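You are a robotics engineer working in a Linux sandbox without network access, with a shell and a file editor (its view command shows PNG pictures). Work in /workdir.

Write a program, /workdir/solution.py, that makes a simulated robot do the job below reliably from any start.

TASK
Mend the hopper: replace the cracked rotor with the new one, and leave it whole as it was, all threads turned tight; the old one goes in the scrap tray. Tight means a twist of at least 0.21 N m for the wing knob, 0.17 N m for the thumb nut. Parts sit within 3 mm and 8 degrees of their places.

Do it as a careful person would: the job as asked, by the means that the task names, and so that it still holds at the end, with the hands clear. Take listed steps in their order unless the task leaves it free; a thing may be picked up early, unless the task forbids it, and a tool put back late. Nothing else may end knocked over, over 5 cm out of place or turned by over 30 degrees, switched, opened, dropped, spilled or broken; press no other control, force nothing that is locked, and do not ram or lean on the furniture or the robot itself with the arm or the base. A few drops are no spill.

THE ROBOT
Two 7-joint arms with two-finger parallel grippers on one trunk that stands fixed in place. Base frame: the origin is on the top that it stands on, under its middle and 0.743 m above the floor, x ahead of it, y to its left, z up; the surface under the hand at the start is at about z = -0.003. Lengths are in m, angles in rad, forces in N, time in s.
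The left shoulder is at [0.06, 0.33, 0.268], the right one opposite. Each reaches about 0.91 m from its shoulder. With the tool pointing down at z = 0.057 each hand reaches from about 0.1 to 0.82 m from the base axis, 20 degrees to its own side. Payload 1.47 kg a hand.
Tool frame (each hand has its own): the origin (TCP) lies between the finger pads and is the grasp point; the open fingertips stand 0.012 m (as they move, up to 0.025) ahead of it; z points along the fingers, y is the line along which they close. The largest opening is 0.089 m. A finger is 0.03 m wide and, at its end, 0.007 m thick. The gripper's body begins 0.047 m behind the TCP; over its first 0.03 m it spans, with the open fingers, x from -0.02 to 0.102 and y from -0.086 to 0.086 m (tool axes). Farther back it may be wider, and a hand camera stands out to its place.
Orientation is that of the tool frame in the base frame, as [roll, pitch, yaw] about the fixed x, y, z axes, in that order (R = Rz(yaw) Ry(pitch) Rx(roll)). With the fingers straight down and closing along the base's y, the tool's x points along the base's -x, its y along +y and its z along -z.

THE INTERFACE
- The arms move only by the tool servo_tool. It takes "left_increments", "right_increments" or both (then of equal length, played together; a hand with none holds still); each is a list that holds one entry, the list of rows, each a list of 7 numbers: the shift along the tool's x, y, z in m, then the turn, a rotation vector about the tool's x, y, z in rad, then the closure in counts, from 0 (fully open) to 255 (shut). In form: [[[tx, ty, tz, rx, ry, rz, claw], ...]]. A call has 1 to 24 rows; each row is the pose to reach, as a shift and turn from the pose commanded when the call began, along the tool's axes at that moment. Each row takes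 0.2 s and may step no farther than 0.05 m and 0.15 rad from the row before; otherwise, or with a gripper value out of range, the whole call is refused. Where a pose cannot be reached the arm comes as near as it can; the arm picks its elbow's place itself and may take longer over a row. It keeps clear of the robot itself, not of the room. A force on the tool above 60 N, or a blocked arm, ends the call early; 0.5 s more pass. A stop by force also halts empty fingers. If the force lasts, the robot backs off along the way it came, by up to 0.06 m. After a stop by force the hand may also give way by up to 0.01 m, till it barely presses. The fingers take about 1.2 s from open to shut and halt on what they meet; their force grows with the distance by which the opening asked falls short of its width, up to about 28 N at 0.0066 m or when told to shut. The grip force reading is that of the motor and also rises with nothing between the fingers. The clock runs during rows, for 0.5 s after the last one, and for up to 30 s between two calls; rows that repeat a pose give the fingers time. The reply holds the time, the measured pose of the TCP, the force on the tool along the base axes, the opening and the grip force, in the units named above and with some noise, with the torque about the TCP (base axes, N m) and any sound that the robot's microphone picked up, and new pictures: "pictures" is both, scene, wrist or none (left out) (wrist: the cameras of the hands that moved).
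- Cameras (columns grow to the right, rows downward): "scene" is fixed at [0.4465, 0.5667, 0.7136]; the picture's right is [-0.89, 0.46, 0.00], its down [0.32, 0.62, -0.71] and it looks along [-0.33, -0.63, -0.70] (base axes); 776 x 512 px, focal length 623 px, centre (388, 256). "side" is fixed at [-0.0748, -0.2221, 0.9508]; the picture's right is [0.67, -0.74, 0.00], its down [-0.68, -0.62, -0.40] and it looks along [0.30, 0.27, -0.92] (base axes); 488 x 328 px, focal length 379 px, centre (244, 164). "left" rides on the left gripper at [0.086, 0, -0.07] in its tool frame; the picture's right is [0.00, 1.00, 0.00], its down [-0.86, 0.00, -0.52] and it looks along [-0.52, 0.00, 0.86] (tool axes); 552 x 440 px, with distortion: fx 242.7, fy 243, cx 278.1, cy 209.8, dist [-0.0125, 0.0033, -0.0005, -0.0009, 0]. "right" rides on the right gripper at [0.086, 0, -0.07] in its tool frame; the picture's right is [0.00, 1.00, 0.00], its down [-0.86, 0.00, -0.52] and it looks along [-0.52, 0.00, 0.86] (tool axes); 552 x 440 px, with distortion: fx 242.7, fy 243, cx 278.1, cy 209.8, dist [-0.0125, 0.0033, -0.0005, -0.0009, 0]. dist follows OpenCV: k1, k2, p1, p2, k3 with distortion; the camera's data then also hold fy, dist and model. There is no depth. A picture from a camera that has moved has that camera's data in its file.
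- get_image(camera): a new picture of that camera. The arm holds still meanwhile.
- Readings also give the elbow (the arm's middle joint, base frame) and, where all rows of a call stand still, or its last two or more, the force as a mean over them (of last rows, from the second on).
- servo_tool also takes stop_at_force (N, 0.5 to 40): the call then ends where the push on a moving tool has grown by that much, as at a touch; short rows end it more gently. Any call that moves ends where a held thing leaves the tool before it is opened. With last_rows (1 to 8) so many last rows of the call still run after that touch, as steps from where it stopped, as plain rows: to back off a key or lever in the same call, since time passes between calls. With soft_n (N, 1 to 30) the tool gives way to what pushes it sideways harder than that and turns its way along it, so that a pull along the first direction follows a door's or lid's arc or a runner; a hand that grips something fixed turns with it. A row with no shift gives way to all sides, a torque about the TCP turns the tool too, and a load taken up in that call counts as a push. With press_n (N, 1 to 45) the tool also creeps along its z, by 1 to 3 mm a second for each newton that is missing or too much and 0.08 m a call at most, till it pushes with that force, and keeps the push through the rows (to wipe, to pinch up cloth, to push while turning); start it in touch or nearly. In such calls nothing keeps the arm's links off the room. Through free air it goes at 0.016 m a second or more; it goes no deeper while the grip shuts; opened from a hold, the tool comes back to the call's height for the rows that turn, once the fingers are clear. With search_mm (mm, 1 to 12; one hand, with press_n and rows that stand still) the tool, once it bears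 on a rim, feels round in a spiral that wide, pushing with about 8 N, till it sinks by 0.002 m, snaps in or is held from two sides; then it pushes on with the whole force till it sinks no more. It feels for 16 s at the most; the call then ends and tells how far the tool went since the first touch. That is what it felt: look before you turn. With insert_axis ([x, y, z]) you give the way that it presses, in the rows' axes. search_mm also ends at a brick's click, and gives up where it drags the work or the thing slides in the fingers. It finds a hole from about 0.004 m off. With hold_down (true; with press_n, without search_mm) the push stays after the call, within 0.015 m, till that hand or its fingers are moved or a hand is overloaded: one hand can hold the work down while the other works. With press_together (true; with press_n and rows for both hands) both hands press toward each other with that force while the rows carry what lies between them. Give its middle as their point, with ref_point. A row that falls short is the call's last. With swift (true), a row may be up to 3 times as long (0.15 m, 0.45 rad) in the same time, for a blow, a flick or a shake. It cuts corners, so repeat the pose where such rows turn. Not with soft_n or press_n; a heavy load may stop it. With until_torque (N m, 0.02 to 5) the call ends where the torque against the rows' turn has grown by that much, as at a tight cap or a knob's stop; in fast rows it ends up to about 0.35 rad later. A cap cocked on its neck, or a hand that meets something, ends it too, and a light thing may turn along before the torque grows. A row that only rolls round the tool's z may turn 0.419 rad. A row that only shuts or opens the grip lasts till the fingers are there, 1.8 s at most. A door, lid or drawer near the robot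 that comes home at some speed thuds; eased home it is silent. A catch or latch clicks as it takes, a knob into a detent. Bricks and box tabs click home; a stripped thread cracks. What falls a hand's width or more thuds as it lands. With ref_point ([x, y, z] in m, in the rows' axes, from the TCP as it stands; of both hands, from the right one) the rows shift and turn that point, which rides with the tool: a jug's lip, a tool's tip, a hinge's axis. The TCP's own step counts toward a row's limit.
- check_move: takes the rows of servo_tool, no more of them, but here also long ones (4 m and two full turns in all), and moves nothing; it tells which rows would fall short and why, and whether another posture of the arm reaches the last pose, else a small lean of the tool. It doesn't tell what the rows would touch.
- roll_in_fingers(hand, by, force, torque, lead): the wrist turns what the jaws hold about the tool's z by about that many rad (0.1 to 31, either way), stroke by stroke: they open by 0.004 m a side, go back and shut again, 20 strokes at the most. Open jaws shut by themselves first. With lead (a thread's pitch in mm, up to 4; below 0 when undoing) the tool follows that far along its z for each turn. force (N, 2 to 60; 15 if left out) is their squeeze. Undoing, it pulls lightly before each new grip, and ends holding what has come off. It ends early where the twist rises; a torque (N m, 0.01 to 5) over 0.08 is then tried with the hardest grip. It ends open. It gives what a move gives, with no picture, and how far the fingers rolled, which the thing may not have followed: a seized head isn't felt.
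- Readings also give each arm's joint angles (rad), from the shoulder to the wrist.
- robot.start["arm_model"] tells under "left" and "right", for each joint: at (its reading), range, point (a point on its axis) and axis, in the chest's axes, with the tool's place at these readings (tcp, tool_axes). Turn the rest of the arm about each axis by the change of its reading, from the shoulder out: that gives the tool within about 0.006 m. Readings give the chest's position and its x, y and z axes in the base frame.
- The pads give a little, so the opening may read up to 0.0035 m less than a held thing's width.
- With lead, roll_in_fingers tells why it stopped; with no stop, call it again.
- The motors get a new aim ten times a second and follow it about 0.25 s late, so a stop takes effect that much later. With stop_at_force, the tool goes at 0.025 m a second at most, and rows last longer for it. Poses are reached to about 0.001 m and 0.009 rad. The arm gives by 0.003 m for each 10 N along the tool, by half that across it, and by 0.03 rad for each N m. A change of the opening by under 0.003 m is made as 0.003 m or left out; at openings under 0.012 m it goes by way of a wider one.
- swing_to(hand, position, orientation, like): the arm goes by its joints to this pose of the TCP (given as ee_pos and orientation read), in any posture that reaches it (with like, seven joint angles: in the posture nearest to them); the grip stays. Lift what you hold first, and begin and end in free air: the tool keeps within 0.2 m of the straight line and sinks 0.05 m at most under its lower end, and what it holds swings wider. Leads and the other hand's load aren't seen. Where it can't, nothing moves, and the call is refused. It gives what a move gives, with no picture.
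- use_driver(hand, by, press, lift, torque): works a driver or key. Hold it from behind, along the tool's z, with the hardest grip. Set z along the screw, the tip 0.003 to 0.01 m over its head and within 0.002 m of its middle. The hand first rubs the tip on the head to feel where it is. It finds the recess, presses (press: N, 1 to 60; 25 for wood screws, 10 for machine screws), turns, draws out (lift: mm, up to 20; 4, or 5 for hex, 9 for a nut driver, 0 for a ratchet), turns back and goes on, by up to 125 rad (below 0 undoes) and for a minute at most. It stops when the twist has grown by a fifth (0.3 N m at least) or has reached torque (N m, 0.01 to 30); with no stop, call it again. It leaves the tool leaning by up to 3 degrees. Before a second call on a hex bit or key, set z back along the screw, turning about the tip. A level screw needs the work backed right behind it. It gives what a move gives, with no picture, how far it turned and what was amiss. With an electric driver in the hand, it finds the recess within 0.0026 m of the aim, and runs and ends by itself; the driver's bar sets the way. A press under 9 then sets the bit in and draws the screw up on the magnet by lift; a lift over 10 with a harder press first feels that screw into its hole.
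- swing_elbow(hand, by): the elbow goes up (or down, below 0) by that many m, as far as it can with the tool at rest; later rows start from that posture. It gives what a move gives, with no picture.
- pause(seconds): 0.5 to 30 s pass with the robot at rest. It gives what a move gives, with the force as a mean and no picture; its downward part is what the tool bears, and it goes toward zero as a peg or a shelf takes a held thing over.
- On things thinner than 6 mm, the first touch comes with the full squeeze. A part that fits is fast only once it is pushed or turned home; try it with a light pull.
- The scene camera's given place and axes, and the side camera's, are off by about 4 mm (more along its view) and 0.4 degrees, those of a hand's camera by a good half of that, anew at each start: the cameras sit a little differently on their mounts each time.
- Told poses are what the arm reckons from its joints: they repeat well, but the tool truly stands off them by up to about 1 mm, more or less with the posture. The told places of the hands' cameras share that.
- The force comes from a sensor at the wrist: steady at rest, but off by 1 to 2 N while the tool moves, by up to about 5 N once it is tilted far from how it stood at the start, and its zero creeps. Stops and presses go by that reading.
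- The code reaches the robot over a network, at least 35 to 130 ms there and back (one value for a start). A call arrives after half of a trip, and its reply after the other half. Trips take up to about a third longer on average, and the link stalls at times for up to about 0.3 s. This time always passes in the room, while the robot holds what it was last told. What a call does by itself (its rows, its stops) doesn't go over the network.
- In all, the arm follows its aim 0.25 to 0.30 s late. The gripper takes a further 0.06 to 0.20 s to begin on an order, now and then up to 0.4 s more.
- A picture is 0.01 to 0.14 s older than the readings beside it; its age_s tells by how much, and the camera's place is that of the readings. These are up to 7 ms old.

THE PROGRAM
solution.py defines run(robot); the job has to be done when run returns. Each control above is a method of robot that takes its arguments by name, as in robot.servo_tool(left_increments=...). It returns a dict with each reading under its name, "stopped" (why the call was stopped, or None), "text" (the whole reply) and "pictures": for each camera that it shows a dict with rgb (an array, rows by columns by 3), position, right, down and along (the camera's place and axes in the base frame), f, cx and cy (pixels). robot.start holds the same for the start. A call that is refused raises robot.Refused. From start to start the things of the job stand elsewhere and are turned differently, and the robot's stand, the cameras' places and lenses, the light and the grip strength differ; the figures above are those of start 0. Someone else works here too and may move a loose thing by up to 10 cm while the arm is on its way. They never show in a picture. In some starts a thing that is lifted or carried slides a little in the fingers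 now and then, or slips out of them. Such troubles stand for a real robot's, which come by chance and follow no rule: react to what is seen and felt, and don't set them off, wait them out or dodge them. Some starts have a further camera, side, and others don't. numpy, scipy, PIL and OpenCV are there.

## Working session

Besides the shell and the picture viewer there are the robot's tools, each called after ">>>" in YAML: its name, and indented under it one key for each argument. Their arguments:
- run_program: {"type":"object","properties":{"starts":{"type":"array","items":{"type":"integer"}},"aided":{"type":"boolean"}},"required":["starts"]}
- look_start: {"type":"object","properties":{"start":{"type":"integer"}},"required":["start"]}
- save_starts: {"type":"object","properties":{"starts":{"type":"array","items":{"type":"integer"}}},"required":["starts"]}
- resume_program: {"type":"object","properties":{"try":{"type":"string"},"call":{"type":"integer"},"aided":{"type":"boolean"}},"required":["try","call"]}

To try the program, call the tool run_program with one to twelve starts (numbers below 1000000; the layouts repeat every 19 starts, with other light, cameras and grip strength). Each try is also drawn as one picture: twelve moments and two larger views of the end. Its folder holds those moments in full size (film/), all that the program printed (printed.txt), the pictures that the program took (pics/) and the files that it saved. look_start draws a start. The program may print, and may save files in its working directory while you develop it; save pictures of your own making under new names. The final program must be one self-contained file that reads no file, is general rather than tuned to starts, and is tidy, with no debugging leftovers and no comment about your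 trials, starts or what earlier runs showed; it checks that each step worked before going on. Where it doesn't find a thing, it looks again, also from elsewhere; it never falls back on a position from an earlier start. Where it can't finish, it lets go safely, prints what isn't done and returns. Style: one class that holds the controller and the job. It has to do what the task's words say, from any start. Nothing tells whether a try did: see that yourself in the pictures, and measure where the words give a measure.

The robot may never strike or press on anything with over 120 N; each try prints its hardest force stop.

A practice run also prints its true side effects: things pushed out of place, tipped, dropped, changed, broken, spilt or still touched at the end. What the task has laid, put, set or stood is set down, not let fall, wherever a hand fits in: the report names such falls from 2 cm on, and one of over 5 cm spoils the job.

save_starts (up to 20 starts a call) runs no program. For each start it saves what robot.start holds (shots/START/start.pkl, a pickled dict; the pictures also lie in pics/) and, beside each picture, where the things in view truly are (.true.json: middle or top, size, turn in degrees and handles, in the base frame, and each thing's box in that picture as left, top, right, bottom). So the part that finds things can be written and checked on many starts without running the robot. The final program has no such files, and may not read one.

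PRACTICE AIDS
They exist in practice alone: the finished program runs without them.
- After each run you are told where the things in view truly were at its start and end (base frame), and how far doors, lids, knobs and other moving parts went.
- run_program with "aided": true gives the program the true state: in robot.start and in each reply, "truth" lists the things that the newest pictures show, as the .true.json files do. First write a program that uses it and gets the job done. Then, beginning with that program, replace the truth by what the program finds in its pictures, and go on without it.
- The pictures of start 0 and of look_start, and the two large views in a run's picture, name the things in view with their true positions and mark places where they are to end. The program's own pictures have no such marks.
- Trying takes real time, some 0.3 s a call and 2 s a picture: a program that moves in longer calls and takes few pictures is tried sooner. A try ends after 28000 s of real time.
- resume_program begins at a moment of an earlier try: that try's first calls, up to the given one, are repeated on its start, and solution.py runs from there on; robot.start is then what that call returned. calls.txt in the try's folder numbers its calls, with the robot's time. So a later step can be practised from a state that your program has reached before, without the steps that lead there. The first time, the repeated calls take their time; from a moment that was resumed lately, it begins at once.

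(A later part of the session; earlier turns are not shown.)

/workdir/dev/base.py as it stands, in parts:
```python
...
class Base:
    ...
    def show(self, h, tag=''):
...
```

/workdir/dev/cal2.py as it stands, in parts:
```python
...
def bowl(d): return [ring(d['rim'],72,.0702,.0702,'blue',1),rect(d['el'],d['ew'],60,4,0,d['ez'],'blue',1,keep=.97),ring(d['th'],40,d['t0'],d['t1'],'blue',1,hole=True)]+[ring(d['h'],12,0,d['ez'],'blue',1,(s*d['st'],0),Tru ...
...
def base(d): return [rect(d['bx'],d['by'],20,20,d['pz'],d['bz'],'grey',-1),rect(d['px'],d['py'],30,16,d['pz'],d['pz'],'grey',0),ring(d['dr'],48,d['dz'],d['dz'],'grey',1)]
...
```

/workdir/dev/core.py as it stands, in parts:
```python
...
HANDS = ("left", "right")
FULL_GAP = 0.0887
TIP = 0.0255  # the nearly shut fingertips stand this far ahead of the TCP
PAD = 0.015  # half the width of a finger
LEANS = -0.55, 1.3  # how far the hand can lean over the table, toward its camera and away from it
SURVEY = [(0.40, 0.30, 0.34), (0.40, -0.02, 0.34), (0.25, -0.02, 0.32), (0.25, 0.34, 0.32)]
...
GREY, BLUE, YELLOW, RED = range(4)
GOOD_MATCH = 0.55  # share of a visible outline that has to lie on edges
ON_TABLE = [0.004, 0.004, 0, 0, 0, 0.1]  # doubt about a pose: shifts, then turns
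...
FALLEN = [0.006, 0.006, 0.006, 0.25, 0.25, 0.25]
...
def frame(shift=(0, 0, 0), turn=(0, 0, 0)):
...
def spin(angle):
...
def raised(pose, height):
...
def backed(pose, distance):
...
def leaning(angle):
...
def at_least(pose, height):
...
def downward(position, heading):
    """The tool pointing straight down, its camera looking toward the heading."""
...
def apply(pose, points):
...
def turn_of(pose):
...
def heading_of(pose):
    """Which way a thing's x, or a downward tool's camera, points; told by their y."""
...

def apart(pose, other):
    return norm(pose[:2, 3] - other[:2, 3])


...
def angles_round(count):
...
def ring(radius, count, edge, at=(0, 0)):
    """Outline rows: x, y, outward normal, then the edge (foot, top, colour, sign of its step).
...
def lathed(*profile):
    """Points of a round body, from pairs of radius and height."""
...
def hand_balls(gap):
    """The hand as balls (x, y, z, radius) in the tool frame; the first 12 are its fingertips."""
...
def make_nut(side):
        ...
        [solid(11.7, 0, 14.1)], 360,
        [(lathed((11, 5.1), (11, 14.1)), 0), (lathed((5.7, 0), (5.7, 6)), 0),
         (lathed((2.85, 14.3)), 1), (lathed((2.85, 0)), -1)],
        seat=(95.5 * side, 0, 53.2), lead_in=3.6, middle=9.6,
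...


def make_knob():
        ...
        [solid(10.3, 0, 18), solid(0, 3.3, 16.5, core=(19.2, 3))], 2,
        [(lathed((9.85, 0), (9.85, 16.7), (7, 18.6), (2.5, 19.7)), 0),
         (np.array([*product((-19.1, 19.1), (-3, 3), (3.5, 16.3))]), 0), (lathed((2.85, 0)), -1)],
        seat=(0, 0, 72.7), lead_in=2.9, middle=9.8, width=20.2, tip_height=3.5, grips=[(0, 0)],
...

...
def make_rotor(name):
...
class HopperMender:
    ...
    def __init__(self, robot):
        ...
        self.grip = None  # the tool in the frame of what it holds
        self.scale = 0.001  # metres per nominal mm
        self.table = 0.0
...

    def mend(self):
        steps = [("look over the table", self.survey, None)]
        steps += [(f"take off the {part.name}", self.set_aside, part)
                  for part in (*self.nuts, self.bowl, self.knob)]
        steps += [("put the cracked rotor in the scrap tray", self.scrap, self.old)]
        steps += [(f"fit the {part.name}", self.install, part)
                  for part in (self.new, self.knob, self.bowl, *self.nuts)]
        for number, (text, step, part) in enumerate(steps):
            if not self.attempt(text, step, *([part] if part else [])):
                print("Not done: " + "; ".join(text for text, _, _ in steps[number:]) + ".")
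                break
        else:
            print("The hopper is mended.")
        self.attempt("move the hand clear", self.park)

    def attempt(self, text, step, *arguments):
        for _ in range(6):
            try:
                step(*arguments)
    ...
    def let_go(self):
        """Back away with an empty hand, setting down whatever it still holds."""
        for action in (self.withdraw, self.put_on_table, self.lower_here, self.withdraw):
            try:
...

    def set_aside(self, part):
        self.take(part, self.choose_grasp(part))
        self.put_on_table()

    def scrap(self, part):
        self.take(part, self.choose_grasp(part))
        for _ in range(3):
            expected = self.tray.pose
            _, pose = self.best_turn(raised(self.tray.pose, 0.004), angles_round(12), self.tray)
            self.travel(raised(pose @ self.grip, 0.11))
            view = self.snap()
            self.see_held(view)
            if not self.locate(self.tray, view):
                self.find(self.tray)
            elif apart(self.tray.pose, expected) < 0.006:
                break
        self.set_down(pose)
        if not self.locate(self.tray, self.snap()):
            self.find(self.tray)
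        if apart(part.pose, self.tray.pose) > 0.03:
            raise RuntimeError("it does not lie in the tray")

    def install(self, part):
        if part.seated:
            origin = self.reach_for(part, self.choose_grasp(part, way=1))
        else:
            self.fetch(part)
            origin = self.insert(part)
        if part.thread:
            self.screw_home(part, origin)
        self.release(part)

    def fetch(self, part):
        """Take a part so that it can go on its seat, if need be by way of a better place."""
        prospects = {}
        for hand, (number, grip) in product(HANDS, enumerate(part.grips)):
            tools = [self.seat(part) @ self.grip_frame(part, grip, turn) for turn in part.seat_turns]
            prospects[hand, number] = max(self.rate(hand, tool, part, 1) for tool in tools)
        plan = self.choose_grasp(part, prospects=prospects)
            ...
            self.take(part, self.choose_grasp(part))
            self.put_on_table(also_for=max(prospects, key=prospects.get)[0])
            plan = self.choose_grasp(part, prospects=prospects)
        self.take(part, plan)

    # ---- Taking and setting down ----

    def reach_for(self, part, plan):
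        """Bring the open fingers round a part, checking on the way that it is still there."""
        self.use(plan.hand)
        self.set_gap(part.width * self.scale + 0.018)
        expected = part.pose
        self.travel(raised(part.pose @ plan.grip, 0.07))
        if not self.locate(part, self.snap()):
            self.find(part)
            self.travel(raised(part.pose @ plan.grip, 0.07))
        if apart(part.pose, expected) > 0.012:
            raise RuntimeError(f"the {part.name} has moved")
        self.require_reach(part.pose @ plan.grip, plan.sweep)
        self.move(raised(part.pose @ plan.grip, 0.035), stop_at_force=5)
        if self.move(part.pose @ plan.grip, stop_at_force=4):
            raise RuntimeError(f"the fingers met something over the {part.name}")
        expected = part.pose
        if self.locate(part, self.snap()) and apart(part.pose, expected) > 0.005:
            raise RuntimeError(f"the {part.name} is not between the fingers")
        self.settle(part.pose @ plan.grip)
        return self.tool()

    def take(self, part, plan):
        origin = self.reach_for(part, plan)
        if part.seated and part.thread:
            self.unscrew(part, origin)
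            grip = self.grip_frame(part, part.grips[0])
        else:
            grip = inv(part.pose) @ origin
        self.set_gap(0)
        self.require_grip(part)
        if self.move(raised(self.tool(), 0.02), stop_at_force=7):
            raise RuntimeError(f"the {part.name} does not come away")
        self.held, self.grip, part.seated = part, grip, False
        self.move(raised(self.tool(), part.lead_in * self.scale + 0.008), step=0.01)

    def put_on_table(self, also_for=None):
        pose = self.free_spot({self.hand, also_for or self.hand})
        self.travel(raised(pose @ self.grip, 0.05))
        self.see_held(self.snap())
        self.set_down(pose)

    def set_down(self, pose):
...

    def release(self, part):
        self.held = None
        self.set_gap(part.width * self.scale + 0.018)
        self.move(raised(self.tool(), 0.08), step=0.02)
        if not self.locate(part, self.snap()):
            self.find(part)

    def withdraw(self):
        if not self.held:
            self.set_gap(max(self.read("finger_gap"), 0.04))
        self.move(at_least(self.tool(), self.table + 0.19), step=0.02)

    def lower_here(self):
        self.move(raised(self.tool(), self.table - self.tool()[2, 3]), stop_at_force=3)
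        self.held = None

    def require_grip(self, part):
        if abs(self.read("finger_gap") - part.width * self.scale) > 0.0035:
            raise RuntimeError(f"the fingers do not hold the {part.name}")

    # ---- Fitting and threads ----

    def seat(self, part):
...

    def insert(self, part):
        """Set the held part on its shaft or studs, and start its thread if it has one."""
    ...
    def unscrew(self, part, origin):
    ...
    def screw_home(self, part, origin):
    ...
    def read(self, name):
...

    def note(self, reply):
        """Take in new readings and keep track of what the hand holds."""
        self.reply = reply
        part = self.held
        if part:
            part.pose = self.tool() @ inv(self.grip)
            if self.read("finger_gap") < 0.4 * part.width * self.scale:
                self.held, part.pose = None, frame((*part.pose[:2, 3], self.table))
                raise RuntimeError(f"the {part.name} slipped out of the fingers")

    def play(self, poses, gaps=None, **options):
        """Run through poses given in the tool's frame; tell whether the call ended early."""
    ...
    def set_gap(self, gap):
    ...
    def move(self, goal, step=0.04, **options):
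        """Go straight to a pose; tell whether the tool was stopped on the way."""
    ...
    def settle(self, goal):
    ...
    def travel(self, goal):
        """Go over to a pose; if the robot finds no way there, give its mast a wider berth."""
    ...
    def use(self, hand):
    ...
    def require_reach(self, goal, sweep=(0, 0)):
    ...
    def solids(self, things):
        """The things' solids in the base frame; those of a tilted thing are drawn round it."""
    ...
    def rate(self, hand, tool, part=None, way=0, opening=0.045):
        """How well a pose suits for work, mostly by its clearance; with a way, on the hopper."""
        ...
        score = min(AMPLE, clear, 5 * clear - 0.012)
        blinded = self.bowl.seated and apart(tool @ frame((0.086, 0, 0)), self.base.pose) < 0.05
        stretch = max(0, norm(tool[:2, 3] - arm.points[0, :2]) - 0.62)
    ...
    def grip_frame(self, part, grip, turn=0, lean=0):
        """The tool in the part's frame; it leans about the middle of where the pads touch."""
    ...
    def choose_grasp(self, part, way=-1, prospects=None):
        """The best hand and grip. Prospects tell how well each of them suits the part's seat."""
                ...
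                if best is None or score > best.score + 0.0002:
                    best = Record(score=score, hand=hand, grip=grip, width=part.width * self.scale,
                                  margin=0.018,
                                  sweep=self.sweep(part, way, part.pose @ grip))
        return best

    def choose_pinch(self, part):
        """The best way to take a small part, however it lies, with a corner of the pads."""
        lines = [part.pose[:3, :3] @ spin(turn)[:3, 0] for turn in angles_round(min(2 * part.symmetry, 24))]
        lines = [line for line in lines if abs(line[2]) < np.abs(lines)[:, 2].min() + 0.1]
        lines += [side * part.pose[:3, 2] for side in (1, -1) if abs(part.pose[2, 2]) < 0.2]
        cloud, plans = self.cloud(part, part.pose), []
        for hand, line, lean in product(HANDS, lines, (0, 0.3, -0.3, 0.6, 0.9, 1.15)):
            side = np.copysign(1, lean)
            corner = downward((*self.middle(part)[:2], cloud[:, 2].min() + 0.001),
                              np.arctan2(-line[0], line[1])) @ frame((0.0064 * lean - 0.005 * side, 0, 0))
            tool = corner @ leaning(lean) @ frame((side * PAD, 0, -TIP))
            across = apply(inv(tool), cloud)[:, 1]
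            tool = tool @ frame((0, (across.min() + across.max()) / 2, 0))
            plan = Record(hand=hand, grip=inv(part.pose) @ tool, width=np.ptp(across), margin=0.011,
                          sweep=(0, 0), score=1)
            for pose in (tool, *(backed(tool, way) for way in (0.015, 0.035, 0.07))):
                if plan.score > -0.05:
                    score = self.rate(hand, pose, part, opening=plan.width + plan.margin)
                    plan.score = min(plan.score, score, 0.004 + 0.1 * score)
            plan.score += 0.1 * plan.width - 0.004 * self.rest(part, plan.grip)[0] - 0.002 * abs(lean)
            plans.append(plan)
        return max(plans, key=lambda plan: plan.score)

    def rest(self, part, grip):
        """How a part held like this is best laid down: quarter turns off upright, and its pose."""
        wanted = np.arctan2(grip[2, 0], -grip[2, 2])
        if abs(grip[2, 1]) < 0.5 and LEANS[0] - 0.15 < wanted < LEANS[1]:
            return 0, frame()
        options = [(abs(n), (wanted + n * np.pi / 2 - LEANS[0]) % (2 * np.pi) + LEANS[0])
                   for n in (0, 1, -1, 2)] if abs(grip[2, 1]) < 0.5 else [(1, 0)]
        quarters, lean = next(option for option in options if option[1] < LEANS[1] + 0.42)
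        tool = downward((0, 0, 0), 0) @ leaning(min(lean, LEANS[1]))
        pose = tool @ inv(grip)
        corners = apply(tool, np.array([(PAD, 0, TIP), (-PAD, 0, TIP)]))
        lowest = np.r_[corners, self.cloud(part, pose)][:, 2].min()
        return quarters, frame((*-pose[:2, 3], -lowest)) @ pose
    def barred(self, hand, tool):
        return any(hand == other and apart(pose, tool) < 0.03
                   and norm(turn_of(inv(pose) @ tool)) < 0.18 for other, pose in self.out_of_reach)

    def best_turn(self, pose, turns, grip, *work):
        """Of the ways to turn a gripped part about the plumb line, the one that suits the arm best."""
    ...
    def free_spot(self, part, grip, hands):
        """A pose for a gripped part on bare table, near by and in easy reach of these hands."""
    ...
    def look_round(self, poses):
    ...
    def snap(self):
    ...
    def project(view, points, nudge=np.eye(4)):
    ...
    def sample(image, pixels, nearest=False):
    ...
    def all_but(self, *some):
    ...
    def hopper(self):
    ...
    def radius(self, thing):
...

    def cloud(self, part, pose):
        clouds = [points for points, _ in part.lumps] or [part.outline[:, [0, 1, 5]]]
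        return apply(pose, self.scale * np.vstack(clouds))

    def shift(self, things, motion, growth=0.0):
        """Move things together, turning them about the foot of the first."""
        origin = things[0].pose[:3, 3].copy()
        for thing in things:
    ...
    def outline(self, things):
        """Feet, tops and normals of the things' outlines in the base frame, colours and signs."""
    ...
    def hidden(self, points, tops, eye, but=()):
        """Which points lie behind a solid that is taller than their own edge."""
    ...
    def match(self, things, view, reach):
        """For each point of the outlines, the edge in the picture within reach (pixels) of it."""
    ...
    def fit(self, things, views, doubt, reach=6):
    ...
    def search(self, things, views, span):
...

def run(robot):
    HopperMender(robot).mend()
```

```bash
cd /workdir/dev && cp core.py core_mid.py && cat > /tmp/e1.py <<'EOF'
from ed import Ed
e = Ed()
e.sub('''        [(lathed((11, 5.1), (11, 14.1)), 0), (lathed((5.7, 0), (5.7, 6)), 0),
         (lathed((2.85, 14.3)), 1), (lathed((2.85, 0)), -1)],''',
'''        [(lathed((10.7, 4.6), (11.2, 5.1), (11.2, 13.8), (10.7, 14.3)), 0),
         (lathed((5.7, 0), (5.7, 6)), 0), (lathed((2.85, 14.2)), 1), (lathed((2.85, 0)), -1)],''')
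e.sub('''        [(lathed((9.85, 0), (9.85, 16.7), (7, 18.6), (2.5, 19.7)), 0),
         (np.array([*product((-19.1, 19.1), (-3, 3), (3.5, 16.3))]), 0), (lathed((2.85, 0)), -1)],''',
'''        [(lathed((10.05, 0), (10.05, 16.9), (7, 19), (2.5, 19.7)), 0),
         (np.array([*product((-19.3, 19.3), (-3, 3), (3.3, 16.3))]), 0), (lathed((2.85, 0)), -1)],''')
e.sub('''def apart(pose, other):''', '''def tilt_of(pose):
    return np.arccos(np.clip(pose[2, 2], -1, 1))


def angle_between(pose, other):
    return norm(turn_of(inv(pose) @ other))


def apart(pose, other):''')
e.method('mend', '''
    def mend(self):
        steps = [("look over the table", self.survey, None)]
        steps += [(f"take off the {part.name}", self.set_aside, part)
                  for part in (*self.nuts, self.bowl, self.knob)]
        steps += [("put the cracked rotor in the scrap tray", self.scrap, self.old)]
        steps += [(f"fit the {part.name}", self.install, part)
                  for part in (self.new, self.knob, self.bowl, *self.nuts)]
        steps += [("see that the cracked rotor is still in the tray", self.scrap, self.old)]
        for number, (text, step, part) in enumerate(steps):
            if not self.attempt(text, step, *([part] if part else [])):
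                print("Not done: " + "; ".join(text for text, _, _ in steps[number:]) + ".")
                break
        else:
            print("The hopper is mended.")
        self.attempt("move the hand clear", self.park)
''')
e.sub('for _ in range(6):\n            try:', 'for _ in range(8):\n            try:')
e.method('set_aside', '''
    def set_aside(self, part):
        self.recover(part)
        if part.seated:
            self.take(part, self.choose_grasp(part))
            self.put_on_table()
            self.recover(part)
''')
e.method('scrap', '''
    def scrap(self, part):
        self.recover(part)
        if not part.seated:
            self.find(part)
            if self.in_tray(part):
                return
        self.take(part, self.choose_grasp(part))
        for _ in range(3):
            expected = self.tray.pose
            _, pose = self.best_turn(raised(self.tray.pose, 0.004), angles_round(12), self.grip)
            self.travel(raised(pose @ self.grip, 0.11))
            view = self.snap()
            self.see_held(view)
            if not self.locate(self.tray, view):
                self.find(self.tray)
            elif apart(self.tray.pose, expected) < 0.006:
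                break
        self.set_down(pose)
        if part.astray:
            self.track_down(part)
        if not self.in_tray(part):
            raise RuntimeError("it does not lie in the tray")

    def in_tray(self, part):
        self.locate(self.tray, self.snap())
        return not part.astray and apart(part.pose, self.tray.pose) < 0.03
''')
e.method('install', '''
    def install(self, part):
        self.recover(part)
        if part.seated:
            origin = self.reach_for(part, self.choose_grasp(part, way=1))
        else:
            self.fetch(part)
            origin = self.insert(part)
        if part.thread:
            self.screw_home(part, origin)
        self.release(part)
        if part.astray:
            self.track_down(part)
        if not part.seated or self.proud(part) > 0.0025:
            raise RuntimeError("it is not home")
''')
e.sub('''            self.put_on_table(also_for=max(prospects, key=prospects.get)[0])
''', '''            self.put_on_table(also_for=max(prospects, key=prospects.get)[0])
            self.recover(part)
''')
e.sub('''    # ---- Taking and setting down ----
''', '''    def recover(self, part):
        """If a part has gone astray, find it and stand it upright, if need be in stages."""
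        for _ in range(5):
            if part.astray:
                self.track_down(part)
            if not part.astray:
                return
            self.take(part, self.choose_pinch(part) if part.lumps else self.choose_grasp(part))
            self.put_on_table()
        raise RuntimeError(f"the {part.name} does not stay upright")

    def lose(self, part, reason):
        """Give up the belief of how a part lies, and with it the step."""
        self.held, part.seated, part.astray = None, False, True
        raise RuntimeError(reason)

    # ---- Taking and setting down ----
''')
e.method('reach_for', '''
    def reach_for(self, part, plan):
        """Bring the open fingers round a part, checking on the way that it is still there."""
        self.use(plan.hand)
        self.opening, expected = plan.opening, part.pose
        self.set_gap(plan.opening)
        self.travel(backed(part.pose @ plan.grip, 0.07))
        if not self.locate(part, self.snap()) and not part.astray:
            self.find(part)
            self.travel(backed(expected @ plan.grip, 0.07))
        if apart(part.pose, expected) > 0.012 or angle_between(part.pose, expected) > 0.3:
            raise RuntimeError(f"the {part.name} has moved")
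        self.require_reach(part.pose @ plan.grip, plan.sweep)
        goal, expected = part.pose @ plan.grip, part.pose
        if self.move(backed(goal, 0.035), stop_at_force=5) or self.move(goal, stop_at_force=4):
            if norm((self.tool() - goal)[:3, 3]) > 0.003:
                self.lose(part, f"the fingers met something over the {part.name}")
            plan.grip = inv(part.pose) @ raised(self.tool(), 0.001)
        if self.locate(part, self.snap()) and apart(part.pose, expected) > 0.005:
            raise RuntimeError(f"the {part.name} is not between the fingers")
        self.settle(part.pose @ plan.grip)
        return self.tool()
''')
e.method('take', '''
    def take(self, part, plan):
        origin = self.reach_for(part, plan)
        if part.seated and part.thread:
            self.unscrew(part, origin)
            grip = self.grip_frame(part, part.grips[0])
        else:
            grip = inv(part.pose) @ origin
        self.set_gap(0)
        self.require_grip(part)
        start, seated = self.tool(), part.seated
        self.held, self.grip, part.seated = part, grip, False
        for _ in range(3):
            if not self.move(raised(start, part.lead_in * self.scale + 0.028), stop_at_force=7):
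                return
        self.move(start, stop_at_force=15)
        self.held, part.seated = None, seated
        raise RuntimeError(f"the {part.name} does not come away")
''')
e.sub('self.free_spot({self.hand, also_for or self.hand})', 'self.free_spot(self.held, self.grip, {self.hand, also_for or self.hand})')
e.method('release', '''
    def release(self, part):
        """Let go of a part, and see whether it stays as it was put."""
        self.held = None
        self.set_gap(self.opening)
        self.move(raised(self.tool(), 0.08), step=0.02)
        view = self.snap()
        if part.astray or not self.locate(part, view) or part.seated and not self.shows(part, view):
            part.seated, part.astray = False, True
''')
e.method('withdraw', '''
    def withdraw(self):
        if not self.held:
            self.set_gap(max(self.read("finger_gap"), self.opening))
        self.move(at_least(self.tool(), self.table + 0.19), step=0.02)
''')
e.method('lower_here', '''
    def lower_here(self):
        self.move(raised(self.tool(), self.table - self.tool()[2, 3]), stop_at_force=3)
        self.lose(self.held, f"there was no better place for the {self.held.name}")
''')
e.method('require_grip', '''
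    def require_grip(self, part):
        gap, width = self.read("finger_gap"), part.width * self.scale
        if gap < 0.4 * width or abs(gap - width) > 0.0035 and not part.astray:
            self.lose(part, f"the fingers do not hold the {part.name}")
''')
e.method('note', '''
    def note(self, reply):
        """Take in new readings and keep track of what the hand holds."""
        self.reply = reply
        part = self.held
        if part:
            part.pose = self.tool() @ inv(self.grip)
            if self.read("finger_gap") < 0.4 * part.width * self.scale:
                part.pose = raised(part.pose, min(0, self.table + 0.03 - part.pose[2, 3]))
                self.lose(part, f"the {part.name} slipped out of the fingers")
''')
e.sub('''        self.scale = 0.001  # metres''', '''        self.opening = 0.04  # the gap at which the fingers are free of the part at hand
        self.scale = 0.001  # metres''')
e.sub('''                    best = Record(score=score, hand=hand, grip=grip, width=part.width * self.scale,
                                  margin=0.018,
                                  sweep=self.sweep(part, way, part.pose @ grip))''',
'''                    best = Record(score=score, hand=hand, grip=grip,
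                                  opening=part.width * self.scale + 0.018,
                                  sweep=self.sweep(part, way, part.pose @ grip))''')
e.method('choose_pinch', '''
    def choose_pinch(self, part):
        """The best way to take a small part, however it lies, with a corner of the pads."""
        lines = ring(1, min(2 * part.symmetry, 24), [])[:, :2] @ part.pose[:3, :2].T
        lines = [*lines[abs(lines[:, 2]) < abs(lines[:, 2]).min() + 0.1]]
        lines += [side * part.pose[:3, 2] for side in (1, -1) if abs(part.pose[2, 2]) < 0.2]
        cloud, plans = self.cloud(part, part.pose), []
        foot = (*self.middle(part)[:2], max(cloud[:, 2].min(), self.table) + 0.001)
        for hand, line, lean in product(HANDS, lines, (0, 0.3, -0.3, 0.6, 0.9, 1.1, LEANS[1])):
            side = np.copysign(1, lean)
            tool = (downward(foot, np.arctan2(-line[0], line[1]))
                    @ frame((0.0064 * lean - 0.005 * side, 0, 0), (0, lean, 0))
                    @ frame((side * PAD, 0, -TIP)))
            across = apply(inv(tool), cloud)[:, 1]
            tool = tool @ frame((0, (across.min() + across.max()) / 2, 0))
            plan = Record(score=1, hand=hand, grip=inv(part.pose) @ tool,
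                          opening=np.ptp(across) + 0.011, sweep=(0, 0))
            for distance in (0, 0.015, 0.035, 0.07):
                if plan.score > -0.05:
                    score = self.rate(hand, backed(tool, distance), part, opening=plan.opening)
                    plan.score = min(plan.score, score, 0.004 + 0.1 * score)
            plan.score += 0.1 * plan.opening - 0.005 * self.rest(part, plan.grip)[0]
            plans.append(plan)
        return max(plans, key=lambda plan: plan.score)
''')
e.method('rest', '''
    def rest(self, part, grip):
        """How far a part held like this falls short of standing on the table, and its pose then."""
        balls, options = hand_balls(0.03), []
        tools = [leaning(np.pi + lean) for lean in np.linspace(*LEANS, 38)]
        for pose in [frame()] + [tool @ inv(grip) for tool in tools]:
            tool, foot = pose @ grip, self.cloud(part, pose)[:, 2].min()
            drop = max(0, foot - (apply(tool, balls[:, :3])[:, 2] - balls[:, 3]).min())
            flaw = tilt_of(pose) + 60 * drop + 0.1 * (1 + tool[2, 2])
            options.append((flaw, frame((*-pose[:2, 3], drop - foot)) @ pose))
        return min(options, key=lambda option: option[0])
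''')
e.sub('and norm(turn_of(inv(pose) @ tool)) < 0.18 for other', 'and angle_between(pose, tool) < 0.18 for other')
e.method('cloud', '''
    def cloud(self, part, pose):
        """Points all round a part."""
        profile = [(radius, height) for radius, *ends in part.solids[:, 2:5] for height in ends]
        clouds = [points for points, _ in part.lumps] or [lathed(*profile)]
        return apply(pose, self.scale * np.vstack(clouds))
''')
e.sub('''    def insert(self, part):''', '''    def proud(self, part):
        return part.pose[2, 3] - self.table - part.seat[2] * self.scale

    def insert(self, part):''')
e.method('locate', '''
    def locate(self, thing, *views):
        """Bring the place of a thing, or of the hopper that it sits on, up to date."""
        if not thing.seated:
            return self.search([thing], views, 0.12) >= GOOD_MATCH
        plain = [part for part in self.hopper() if part is not self.knob]
        knob = inv(self.base.pose) @ self.knob.pose
        if self.search(plain, views, 0.12) < GOOD_MATCH:
            return False
        for part in (self.base, self.bowl):
            if self.bowl.seated:
                self.fit([part], views, 0.1 * np.array(ON_TABLE), 3)
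        if self.knob.seated:
            self.knob.pose = self.base.pose @ knob
        if thing is self.knob:
            self.shows(thing, *views)
        return True

    def shows(self, part, *views):
        """Tell whether a seated part is to be seen in its place, and measure the knob's turn."""
        place = part.pose
        turns = sorted(np.arange(-5, 7) * np.pi / 12, key=abs) if part is self.knob else [0]
        quality = self.best_of(part, views, [place @ spin(turn) for turn in turns], ON_TABLE)
        there = quality > 0.35 and apart(part.pose, place) < 0.0025
        part.pose = place @ spin(there * (part is self.knob) * heading_of(inv(place) @ part.pose))
        return there
''')
e.method('find', '')
e.sub('''

def run(robot):''', '''
    # ---- Finding what is lost ----

    def lookouts(self, thing):
        """Wide views, first round where a thing last was."""
        x, y = thing.pose[:2, 3]
        for heading, place in product((np.pi, 1, -1), [(x, y, 0.24), *SURVEY]):
            poses = [frame((more, 0, 0)) @ downward(place, heading + turn)
                     for more in (0, 0.06, -0.06) for turn in (0, 0.5, -0.5)]
            pose = next((pose for pose in poses if self.rate(self.hand, pose) > 0), None)
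            if pose is not None:
                yield from self.look_round([pose])

    def find(self, thing):
        if not any(self.locate(thing, view) for view in self.lookouts(thing)):
            if thing is self.base or thing is self.tray:
                raise RuntimeError(f"the {thing.name} is not to be seen")
            self.lose(thing, f"the {thing.name} is not to be seen")

    def track_down(self, part):
        """Look closely for a stray part where it last was, then wherever it seems to show."""
        tried = [self.middle(part)]
        if self.examine(part, tried[0]):
            return
        for hand in HANDS:
            self.use(hand)
            self.set_gap(FULL_GAP)
            for view in self.lookouts(part):
                for place in self.sightings(part, [view])[:2]:
                    if len(tried) < 8 and norm(tried - place, axis=1).min() > 0.06:
                        tried.append(place)
                        if self.examine(part, place):
                            return
        raise RuntimeError(f"the {part.name} is not to be seen")

    def examine(self, part, place):
        """Try to make out how a part lies, at or near a place; if it is far off, go closer."""
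        found = False
        for _ in range(3):
            views, last = self.look_at(place, part), part.pose
            if views and norm(place[:2] - self.base.pose[:2, 3]) < 0.14:
                self.locate(self.base, *views)
            guesses = self.guesses(part, place, views) if views else []
            if not guesses or self.best_of(part, views, guesses, FALLEN, 10) < 0.45:
                part.pose = last
                break
            found = True
            if norm(self.middle(part) - place) < 0.04:
                break
            place = self.middle(part)
        if found:
            self.take_stock(part)
        return found

    def look_at(self, place, part):
        """Up to three close views of a place from different sides, by the hand that gets there."""
        around = apply(frame(place), self.scale * lathed((12, 0))[::3])
        for hand in HANDS:
            options = []
            for heading, lean, distance in product(angles_round(12), (-0.2, 0.3), (0.07, 0.12, 0.18)):
                pose = backed(downward(place, heading) @ leaning(lean), distance + self.radius(part))
                eye = apply(pose, np.array(EYE))
                blind = self.hidden(around, around[:, 2], eye).mean()
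                if blind < 0.7 and self.rate(hand, pose, opening=FULL_GAP) > 0.01 * (hand == "left"):
                    options.append((distance + 0.3 * blind + 0.05 * lean, heading, pose))
            chosen = []
            for _, heading, pose in sorted(options, key=lambda option: option[0]):
                if all(np.cos(heading - other) < 0.6 for other, _ in chosen):
                    chosen.append((heading, pose))
            if len(chosen) > 1:
                self.use(hand)
                self.set_gap(FULL_GAP)
                return self.look_round(pose for _, pose in chosen[:3])
        return []

    def sightings(self, part, views):
        """Where a part may be, the likeliest place first."""
        if part.colour == GREY:
            level = make_rotor(part.name)
            level.pose = frame((*views[0].tool[:2, 3], self.table))
            return [(motion @ level.pose)[:3, 3] for _, motion in self.candidates([level], views, 0.3)]
        rays = np.array([ray for view in views for ray in self.patches(part, view)]).reshape(-1, 6)
        eyes, ways, levels, places = rays[:, :3], rays[:, 3:], np.arange(0.006, 0.1, 0.002), []
        for eye, way in zip(eyes, ways):
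            points = eye + np.outer((self.table + levels - eye[2]) / way[2], way)
            misses = norm(np.cross(points[:, None] - eyes, ways), axis=2) / self.radius(part)
            support = np.exp(-4 * misses ** 2).sum(axis=1) - levels
            places.append((support.max(), points[support.argmax()]))
        return [place for _, place in sorted(places, key=lambda place: -place[0])]

    def patches(self, part, view):
        """Lines of sight to the patches of a part's colour and size that are no known thing."""
        tints = view.colours[..., 1:] / view.colours[..., :1] ** 2 * (1, 1.25, 1)
        tinted = view.mask * (tints.argmax(axis=2) + 1 == part.colour) * (tints.max(axis=2) > 0.3)
        for other in self.all_but(part):
            if other.colour == part.colour:
                feet, tops, normals, _, _ = self.outline([other])
                pixels = self.project(view, np.r_[feet, tops] + 0.008 * np.r_[normals, normals])
                cv2.fillConvexPoly(tinted, cv2.convexHull(pixels.round().astype(np.int32)), 0)
        _, _, boxes, middles = cv2.connectedComponentsWithStats(cv2.medianBlur(tinted, 3))
        camera = view.camera @ view.arm.mount
        for area, middle in zip(boxes[1:, cv2.CC_STAT_AREA], middles[1:]):
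            way = camera[:3, :3] @ (*(middle - view.centre) / view.focal, 1)
            depth = (camera[2, 3] - self.table) / max(-way[2], 1e-6)
            if 0.6 < np.sqrt(area) * depth / view.focal[0] / self.radius(part) < 4 and depth < 0.7:
                yield np.r_[camera[:3, 3], way / norm(way)]

    def guesses(self, part, place, views):
        """Poses in which a part may have come to rest near a place."""
        if part.lumps:
            return [frame(middle, (0, 0, turn)) @ frame(turn=(tilt, 0, 0))
                    @ frame((0, 0, -part.middle * self.scale))
                    for middle in self.sightings(part, views)[:1]
                    for tilt, turn in product((0, 0.78, np.pi / 2, np.pi), angles_round(12))]
        tilts = [frame(turn=tilt * spin(turn)[:3, 0]) for tilt in (0.25, 0.55) for turn in angles_round(8)]
        found = []
        for level, tilt in product((0.002, 0.012, 0.025, 0.04, 0.055, 0.07), [frame(), *tilts]):
            part.pose = frame((*place[:2], self.table + level)) @ tilt
            if self.cloud(part, part.pose)[:, 2].min() > self.table - 0.01:
                start = part.pose
                for score, motion in self.candidates([part], views, 0.1, 0.003)[:2]:
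                    part.pose = start
                    self.shift([part], motion)
                    found.append((score * self.plausible(part), part.pose))
        return [pose for _, pose in sorted(found, key=lambda guess: -guess[0])[:10]]

    def take_stock(self, part):
        """A part that is upright on its seat, or in the open, is no longer astray."""
        thread, seat = part.thread, self.seat(part)
        length = thread.length * self.scale if thread else 0
        askew = abs(np.angle(np.exp(1j * part.symmetry * heading_of(inv(seat) @ part.pose))))
        if tilt_of(part.pose) > 0.008 / self.radius(part) ** 0.75:
            return
        part.seated = (apart(part.pose, seat) < 0.003 and askew < 0.1 * part.symmetry + 4 * bool(thread)
                       and -0.003 < self.proud(part) < length + 0.0025)
        if thread:
            thread.engaged = part.seated * thread.turns * np.clip(1 - self.proud(part) / length, 0, 1)
        floor = self.table + 0.004 * (apart(part.pose, self.tray.pose) < 0.05)
        if part.seated or abs(part.pose[2, 3] - floor) < 0.003:
            foot = self.seat(part)[:3, 3] if part.seated else (*part.pose[:2, 3], floor)
            part.pose = frame(foot, (0, 0, heading_of(part.pose)))
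            part.astray = bool(part.lumps) and not part.seated and self.choose_grasp(part).score < 0


def run(robot):''')
e.sub('''LEANS = -0.55''', '''EYE = 0.086, 0, -0.07  # the hand's camera in the tool frame
LEANS = -0.55''')
e.sub('apart(tool @ frame((0.086, 0, 0)), self.base.pose)', 'apart(tool @ frame(EYE), self.base.pose)')
e.save()
EOF
python /tmp/e1.py 2>&1 || PYTHONPATH=. python /tmp/e1.py; python -m pyflakes core.py; python -c "import core"; cat common.py | head -30; grep -h "locate cracked" ../runs/025_start*/log.txt | grep -v "err \[.*,.*,-\?0\.[0-9]\]" | cut -c1-120 | head -20
```

```text
Traceback (most recent call last):
  File "/tmp/e1.py", line 1, in <module>
    from ed import Ed
ModuleNotFoundError: No module named 'ed'
import pickle, numpy as np, cv2, json, glob
def start(s): return pickle.load(open(f'/workdir/shots/{s}/start.pkl','rb'))
def truth(s):
    seen={}
    for f in glob.glob(f'/workdir/shots/{s}/pics/*.true.json'):
        for t in json.load(open(f))['things']:
            if 'centre' in t: seen[(t['name'],tuple(t['centre']))]=t
    return list(seen.values())
def proj(p,X):
    X=np.atleast_2d(X)-p['position']
    x=X@p['right'];y=X@p['down'];z=X@p['along']
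    x=x/z;y=y/z
    if p.get('dist') is not None:
        k1,k2,p1,p2,k3=p['dist'][:5]; r2=x*x+y*y; a=1+k1*r2+k2*r2*r2+k3*r2**3
        x,y=x*a+2*p1*x*y+p2*(r2+2*x*x),y*a+p1*(r2+2*y*y)+2*p2*x*y
    return np.c_[p['f']*x+p['cx'],p.get('fy',p['f'])*y+p['cy']],z
def ortho(p,z,x0=-0.2,x1=0.8,y0=-0.7,y1=0.8,res=0.002):
    xs=np.arange(x1,x0,-res);ys=np.arange(y1,y0,-res)
    X,Y=np.meshgrid(xs,ys,indexing='ij')
    uv,d=proj(p,np.c_[X.ravel(),Y.ravel(),np.full(X.size,z)])
    uv[d<0.02]=-10
    m=uv.reshape(*X.shape,2).astype(np.float32)
    return cv2.remap(p['rgb'][:,:,::-1].copy(),m[...,0],m[...,1],cv2.INTER_LINEAR)
def grid(im,x1=0.8,y1=0.8,res=0.002,step=0.1):
    for k in np.arange(-1,1.01,step):
        r=int(round((x1-k)/res));c=int(round((y1-k)/res))
        cv2.line(im,(0,r),(im.shape[1],r),(0,255,255) if abs(k)<1e-6 else (0,120,0),1);cv2.line(im,(c,0),(c,im.shape[0]),(0,255,255) if abs(k)<1e-6 else (0,120,0),1)
        cv2.putText(im,f'{k:.2f}',(2,r-2),0,0.35,(255,255,255));cv2.putText(im,f'{k:.2f}',(c+2,10),0,0.35,(255,255,255))
    return im
 v30 locate cracked rotor err [-1.6,-0.1,-1.1] -1.0d tilt 0/0 moved 0.2 q[0.64, 0.64, 0.17, 0.26, 0.16, 0.28]
python3.13: No module named pyflakes
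```

```bash
cd /workdir/dev && for f in ../runs/025_start*/log.txt; do grep "locate cracked" $f | tail -1 | cut -c1-100; done; cat > t5.py <<'EOF'
from off import *
import re
for f in sorted(glob.glob('/workdir/runs/02[45]_*/log.txt')):
    L=open(f).read().split('\n'); out=[]
    for i,l in enumerate(L):
        k=re.match(r' v(\d+) locate (.*) err',l)
        if not k: continue
        rel=' release ' in L[i-1]
        if not rel and k[2]!='wing knob': continue
        m,v=load(f.split('/')[-2],k[1]); c=[t for t in m.things if t.name==k[2]]
        if not c: continue
        p=min(c,key=lambda t:apart(t.pose,v.tool))
        if not p.seated: continue
        m.locate(m.base,v); place=p.pose
        turns = sorted(np.arange(-5, 7) * np.pi / 12, key=abs) if p is m.knob else [0]
        q=m.best_of(p,[v],[place@spin(t) for t in turns],ON_TABLE)
        s=f"{p.name.split()[-1][0]}{'' if rel else '.'}{q*100:.0f}/{apart(p.pose,place)*1000:.1f}"
        if p is m.knob:
            T=[t for t in v.truth if t['name']=='wing knob'][0]; s+=f"/{(np.degrees(heading_of(p.pose))-T['yaw']+90)%180-90:.0f}"
        out.append(s)
    print(f.split('/')[-2][9:],' '.join(out))
EOF
python t5.py
```

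```text
 v27 locate cracked rotor err [-0.0,0.7,0.3] 0.3d tilt 0/0 moved 0.2 q[0.76]
 v27 locate cracked rotor err [0.7,-0.4,0.6] -0.1d tilt 0/0 moved 0.4 q[0.56, 0.56, 0.14, 0.24, 0.4,
 v28 locate cracked rotor err [-0.4,-0.3,0.3] -1.7d tilt 0/0 moved 0.4 q[0.6, 0.6, 0.2, 0.38, 0.24, 
 v30 locate cracked rotor err [-1.0,-1.1,-0.8] 2.4d tilt 0/0 moved 0.8 q[0.72]
 v27 locate cracked rotor err [-1.1,0.3,-0.8] 0.4d tilt 0/0 moved 0.4 q[0.72]
 v27 locate cracked rotor err [-1.0,1.2,-0.2] -0.1d tilt 0/0 moved 1.3 q[0.76]
 v27 locate cracked rotor err [0.6,1.0,-0.8] -0.5d tilt 0/0 moved 0.8 q[0.56, 0.56, 0.36, 0.44, 0.32
 v30 locate cracked rotor err [-1.6,-0.1,-1.1] -1.0d tilt 0/0 moved 0.2 q[0.64, 0.64, 0.17, 0.26, 0.
 v27 locate cracked rotor err [0.1,0.0,0.2] -1.0d tilt 0/0 moved 0.2 q[0.76]
 v27 locate cracked rotor err [-0.4,0.7,-0.3] -0.2d tilt 0/0 moved 0.5 q[0.68, 0.68, 0.32, 0.4, 0.08
 v27 locate cracked rotor err [-1.8,-1.1,-0.3] -0.7d tilt 0/0 moved 0.8 q[0.64, 0.64, 0.3, 0.23, 0.1
0 k.100/0.1/1 k.95/0.3/1 r89/0.5 k88/0.3/-1 b97/0.0 n91/0.5 n95/0.2
1 k.100/0.2/0 k.98/0.5/-0 r86/0.2 k98/0.2/0 b81/0.0 n98/0.2 n95/0.1
2 k.100/0.2/1 k.90/0.9/-0 r63/0.5 k100/0.1/-1 b98/0.0 n89/0.3 n92/0.0
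4 
9 k.98/0.3/1 k.98/0.5/-0 r83/0.4 k78/0.2/-3 b100/0.0
10 k.100/0.1/-0 k.95/0.3/-1 r78/0.4 k92/0.2/-1 b83/0.1 n93/0.1 n95/0.1
11 k.95/0.2/1 k.86/0.1/0 r94/0.2 k88/0.3/-0 b97/0.2 n89/0.5 n89/0.3
12 k.93/0.6/-0 k.90/0.8/0 r70/0.2 k82/0.2/0 b91/0.1 n93/0.6 n98/0.2
13 k.95/0.3/0 k.93/0.7/-1 r86/0.3 k95/0.0/-0 b87/0.3 n95/0.3 n82/0.2
14 k.100/0.2/-0 k.98/0.3/-1
15 
3 k.95/0.3/-0 k.90/0.5/-0 r71/0.4 k100/0.2/0 b90/0.2 n93/0.4 n93/0.1
4 k.100/0.1/-0 k.85/0.1/-0 r85/0.2 k88/0.3/1 b97/0.0 n89/0.2 n100/0.1
5 k.98/0.3/0 k.95/0.6/0 r85/0.4 k92/0.2/-1 b89/0.1 n100/0.2 n98/0.3
6 k.100/0.3/0 k.91/0.1/0 r84/0.3 k68/0.1/0 b99/0.0 n91/0.3 n100/0.2
7 k.100/0.3/0 k.93/0.6/0 r82/0.4 k83/0.4/-0 b97/0.1 n100/0.4 n91/0.1
8 k.98/0.3/1 k.95/0.6/0 r84/0.1 k85/0.2/1 b98/0.0 n98/0.3 n100/0.1
```

```bash
cd /workdir/dev && cat > t6.py <<'EOF'
from off import *
import re
R={}
for f in sorted(glob.glob('/workdir/runs/02[45]_*/log.txt')):
    L=open(f).read().split('\n')
    for i,l in enumerate(L):
        k=re.match(r' v(\d+) (locate|held) (.* rotor) err',l)
        if not k or 'start14' in f: continue
        m,v=load(f.split('/')[-2],k[1]); p=[t for t in m.things if t.name==k[3]][0]
        T=[t for t in v.truth if t['name']==k[3].replace('new ','')][0]
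        if norm(p.pose[:2,3]-T['centre'][:2])>.008: continue
        kind='held' if k[2]=='held' else 'seated' if p.seated else 'tray' if p is m.old else 'table'
        q=m.fit([t for t in m.hopper() if t is not m.knob] if p.seated else [p],[v],ON_TABLE)
        R.setdefault(kind,[]).append((q,1000*norm(p.pose[:2,3]-T['centre'][:2])))
for k,a in R.items(): a=np.array(a); print(k,len(a),'q',np.percentile(a[:,0],[0,10,50]).round(2),'err',np.percentile(a[:,1],[50,90,100]).round(2))
EOF
python t6.py; cat > /tmp/e2.py <<'EOF'
from ed import Ed
e = Ed()
e.sub('''        profiles = sum(self.sample(view.colours, lines + side * along[:, None])[each, :, colours]
                       for side in (-1, 0, 1)) / 3
        steps, offsets = profiles[:, :-4] - profiles[:, 4:], offsets[3:-3]
        steps = np.where(signs[:, None], steps * signs[:, None], abs(steps))
''','''        profiles = sum(self.sample(view.colours, lines + side * along[:, None])
                       for side in (-1, 0, 1)) / 3
        steps, offsets = profiles[:, :-4] - profiles[:, 4:], offsets[3:-3]
        steps = np.where(signs[:, None], steps[each, :, colours] * signs[:, None],
                         np.hypot(steps[..., GREY], 0.4 * steps[..., YELLOW]))
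''')
e.save()
EOF
PYTHONPATH=. python /tmp/e2.py; python t6.py
```

```text
seated 42 q [0.7  0.76 0.86] err [0.71 1.29 1.55]
held 31 q [0.21 0.54 0.67] err [0.6  1.34 3.11]
tray 14 q [0.6  0.64 0.72] err [1.06 1.44 1.72]
table 35 q [0.76 0.84 0.95] err [0.59 1.13 1.42]
seated 42 q [0.7  0.76 0.86] err [0.71 1.29 1.55]
held 31 q [0.18 0.55 0.68] err [0.62 1.34 3.1 ]
tray 14 q [0.84 0.86 0.89] err [1.03 1.36 1.7 ]
table 35 q [0.76 0.85 0.95] err [0.59 1.13 1.42]
```

```bash
cd /workdir/dev && grep -H "held .* rotor" ../runs/025_start*/log.txt | sed 's/..\/runs\///; s/\/log.txt//' | cut -c1-130 | head -30; cat > /tmp/a.py <<'EOF'
from off import *
ims=[]
for run,n in (('025_start10',26),('025_start11',30)):
    m,v=load(run,n); p=m.held; q=m.fit([p],[v],ON_TABLE); ims.append(draw(m,[p],v,3,(130,130,430,400),f'{q:.2f}'))
mont(ims,'/tmp/m.png',2)
EOF
PYTHONPATH=. python /tmp/a.py
```

```text
025_start10: v26 held cracked rotor err [0.3,0.6,-0.3] 0.5d tilt 0/0 slid [-0.1, -0.0, -0.0] q0.69/0.77/56
025_start10: v31 held new rotor err [0.7,0.6,0.1] 0.6d tilt 0/0 slid [-0.4, 0.6, -0.1] q0.75/0.83/56
025_start11: v26 held cracked rotor err [0.5,-0.8,0.6] 0.1d tilt 0/0 slid [0.0, 0.0, 0.0] q0.52/0.68/56
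025_start11: v31 held new rotor err [0.2,-0.5,-0.6] 0.6d tilt 0/0 slid [-0.1, -0.4, -0.0] q0.8/0.82/56
025_start12: v27 held cracked rotor err [-0.8,-0.6,0.5] -1.1d tilt 0/0 slid [-0.4, -0.1, -0.0] q0.62/0.62/56
025_start12: v32 held new rotor err [0.6,0.0,0.6] 0.0d tilt 0/1 slid [0.0, 0.0, 0.0] q0.54/0.72/56
025_start13: v29 held cracked rotor err [-0.8,-0.8,-0.8] -1.0d tilt 0/0 slid [-0.7, 0.1, -0.0] q0.65/0.67/56
025_start13: v34 held new rotor err [0.3,-1.1,-0.2] -0.3d tilt 0/0 slid [-0.1, 0.2, 0.0] q0.65/0.73/56
025_start14: v26 held cracked rotor err [-0.2,0.2,-1.3] -0.4d tilt 0/0 slid [-0.2, -0.1, 1.7] q0.47/0.75/56
025_start3: v26 held cracked rotor err [-0.0,0.3,0.6] -0.2d tilt 0/0 slid [0.7, 0.1, 0.0] q0.56/0.65/56
025_start3: v31 held new rotor err [0.2,-0.4,0.1] -0.6d tilt 0/1 slid [-0.4, 0.2, -0.1] q0.7/0.78/56
025_start4: v26 held cracked rotor err [-0.3,0.5,-1.2] -0.7d tilt 0/0 slid [-0.4, -0.4, 0.0] q0.67/0.71/56
025_start4: v31 held new rotor err [0.4,0.4,-1.1] 0.3d tilt 0/0 slid [-0.1, 0.1, 0.0] q0.9/0.92/56
025_start5: v29 held cracked rotor err [-1.0,-0.5,-1.2] -1.2d tilt 0/0 slid [-0.3, 0.3, 0.0] q0.69/0.7/56
025_start5: v34 held new rotor err [-0.4,-0.5,-1.7] -0.0d tilt 0/0 slid [0.2, 0.3, 0.0] q0.63/0.79/56
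025_start6: v26 held cracked rotor err [0.1,-0.5,-0.3] -0.8d tilt 0/0 slid [-0.4, 0.8, -0.0] q0.61/0.66/56
025_start6: v31 held new rotor err [0.4,-0.7,-0.3] 0.0d tilt 0/0 slid [0.6, 0.3, 0.0] q0.64/0.66/56
025_start7: v26 held cracked rotor err [-0.3,0.4,-0.4] -0.8d tilt 0/0 slid [0.0, 0.8, -0.0] q0.64/0.67/56
025_start7: v31 held new rotor err [-0.8,1.0,3.3] 2.3d tilt 0/18 slid [0.0, 0.0, 0.0] q0.19/0.34/56
025_start7: v32 held new rotor err [0.3,0.7,0.5] -0.1d tilt 7/7 slid [1.5, 0.5, 3.5] q0.17/0.74/56
025_start7: v36 held new rotor err [-0.2,-0.2,-0.3] 0.8d tilt 0/0 slid [-0.1, 0.1, -0.0] q0.74/0.77/56
025_start8: v26 held cracked rotor err [-1.5,-0.8,0.1] -0.8d tilt 0/0 slid [-0.1, 0.2, -0.0] q0.7/0.71/56
025_start8: v31 held new rotor err [0.2,-0.8,-0.4] -0.1d tilt 0/0 slid [-0.5, 0.3, 0.2] q0.72/0.81/56
025_start8: v35 held new rotor err [-0.3,-1.4,0.9] -0.5d tilt 0/0 slid [0.2, 0.6, -1.0] q0.64/0.84/56Traceback (most recent call last):
  File "/tmp/a.py", line 1, in <module>
    from off import *
  File "/workdir/dev/off.py", line 4, in <module>
    from core import *
  File "/workdir/dev/core.py", line 10, in <module>
    import cv2
ModuleNotFoundError: No module named 'cv2'
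```

View /tmp/m.png

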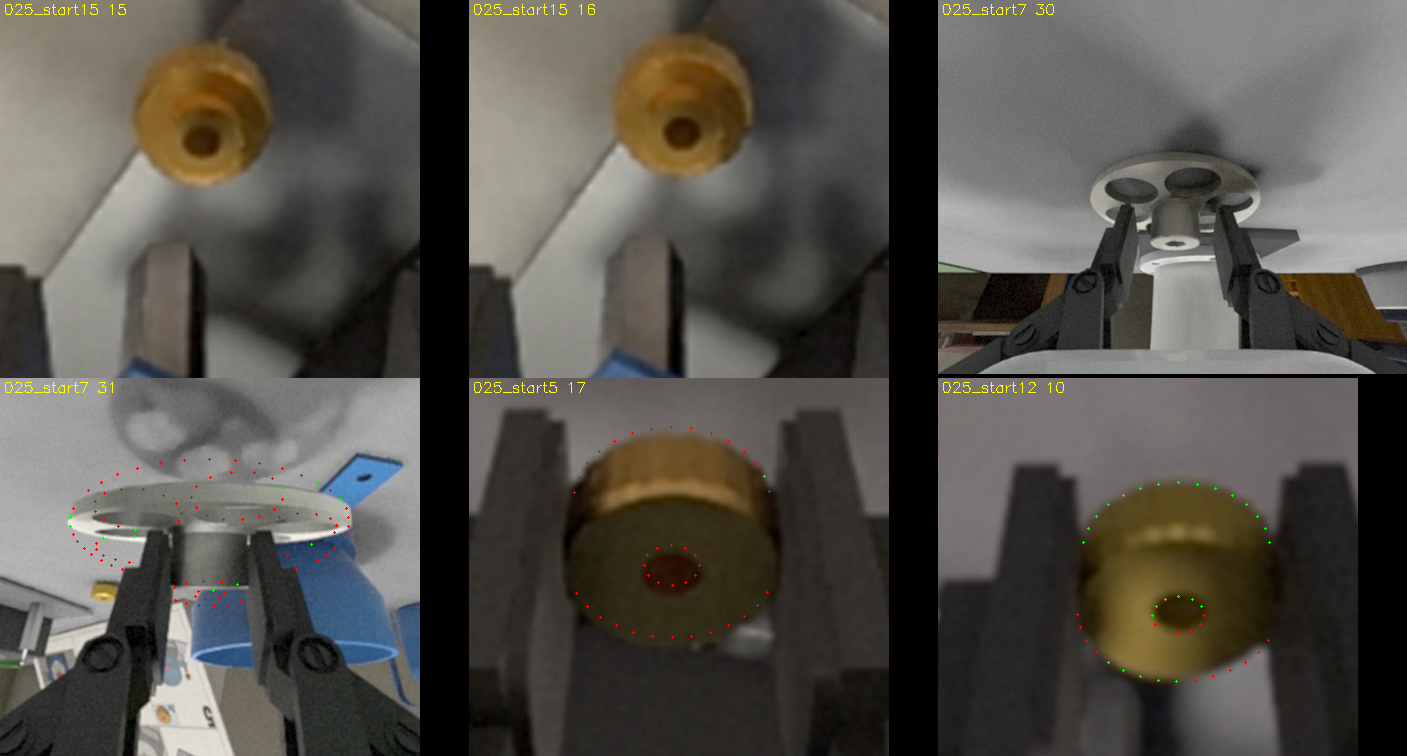

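```bash
cd /workdir/dev && cat > py <<'EOF'
#!/bin/bash
cd /workdir/dev; PYTHONPATH=$PYTHONPATH:/workdir/dev python "$@"
EOF
chmod +x py; sed -i "s/('025_start11',30)/('025_start11',26)/" /tmp/a.py; ./py /tmp/a.py
```

```text
(no output)
```

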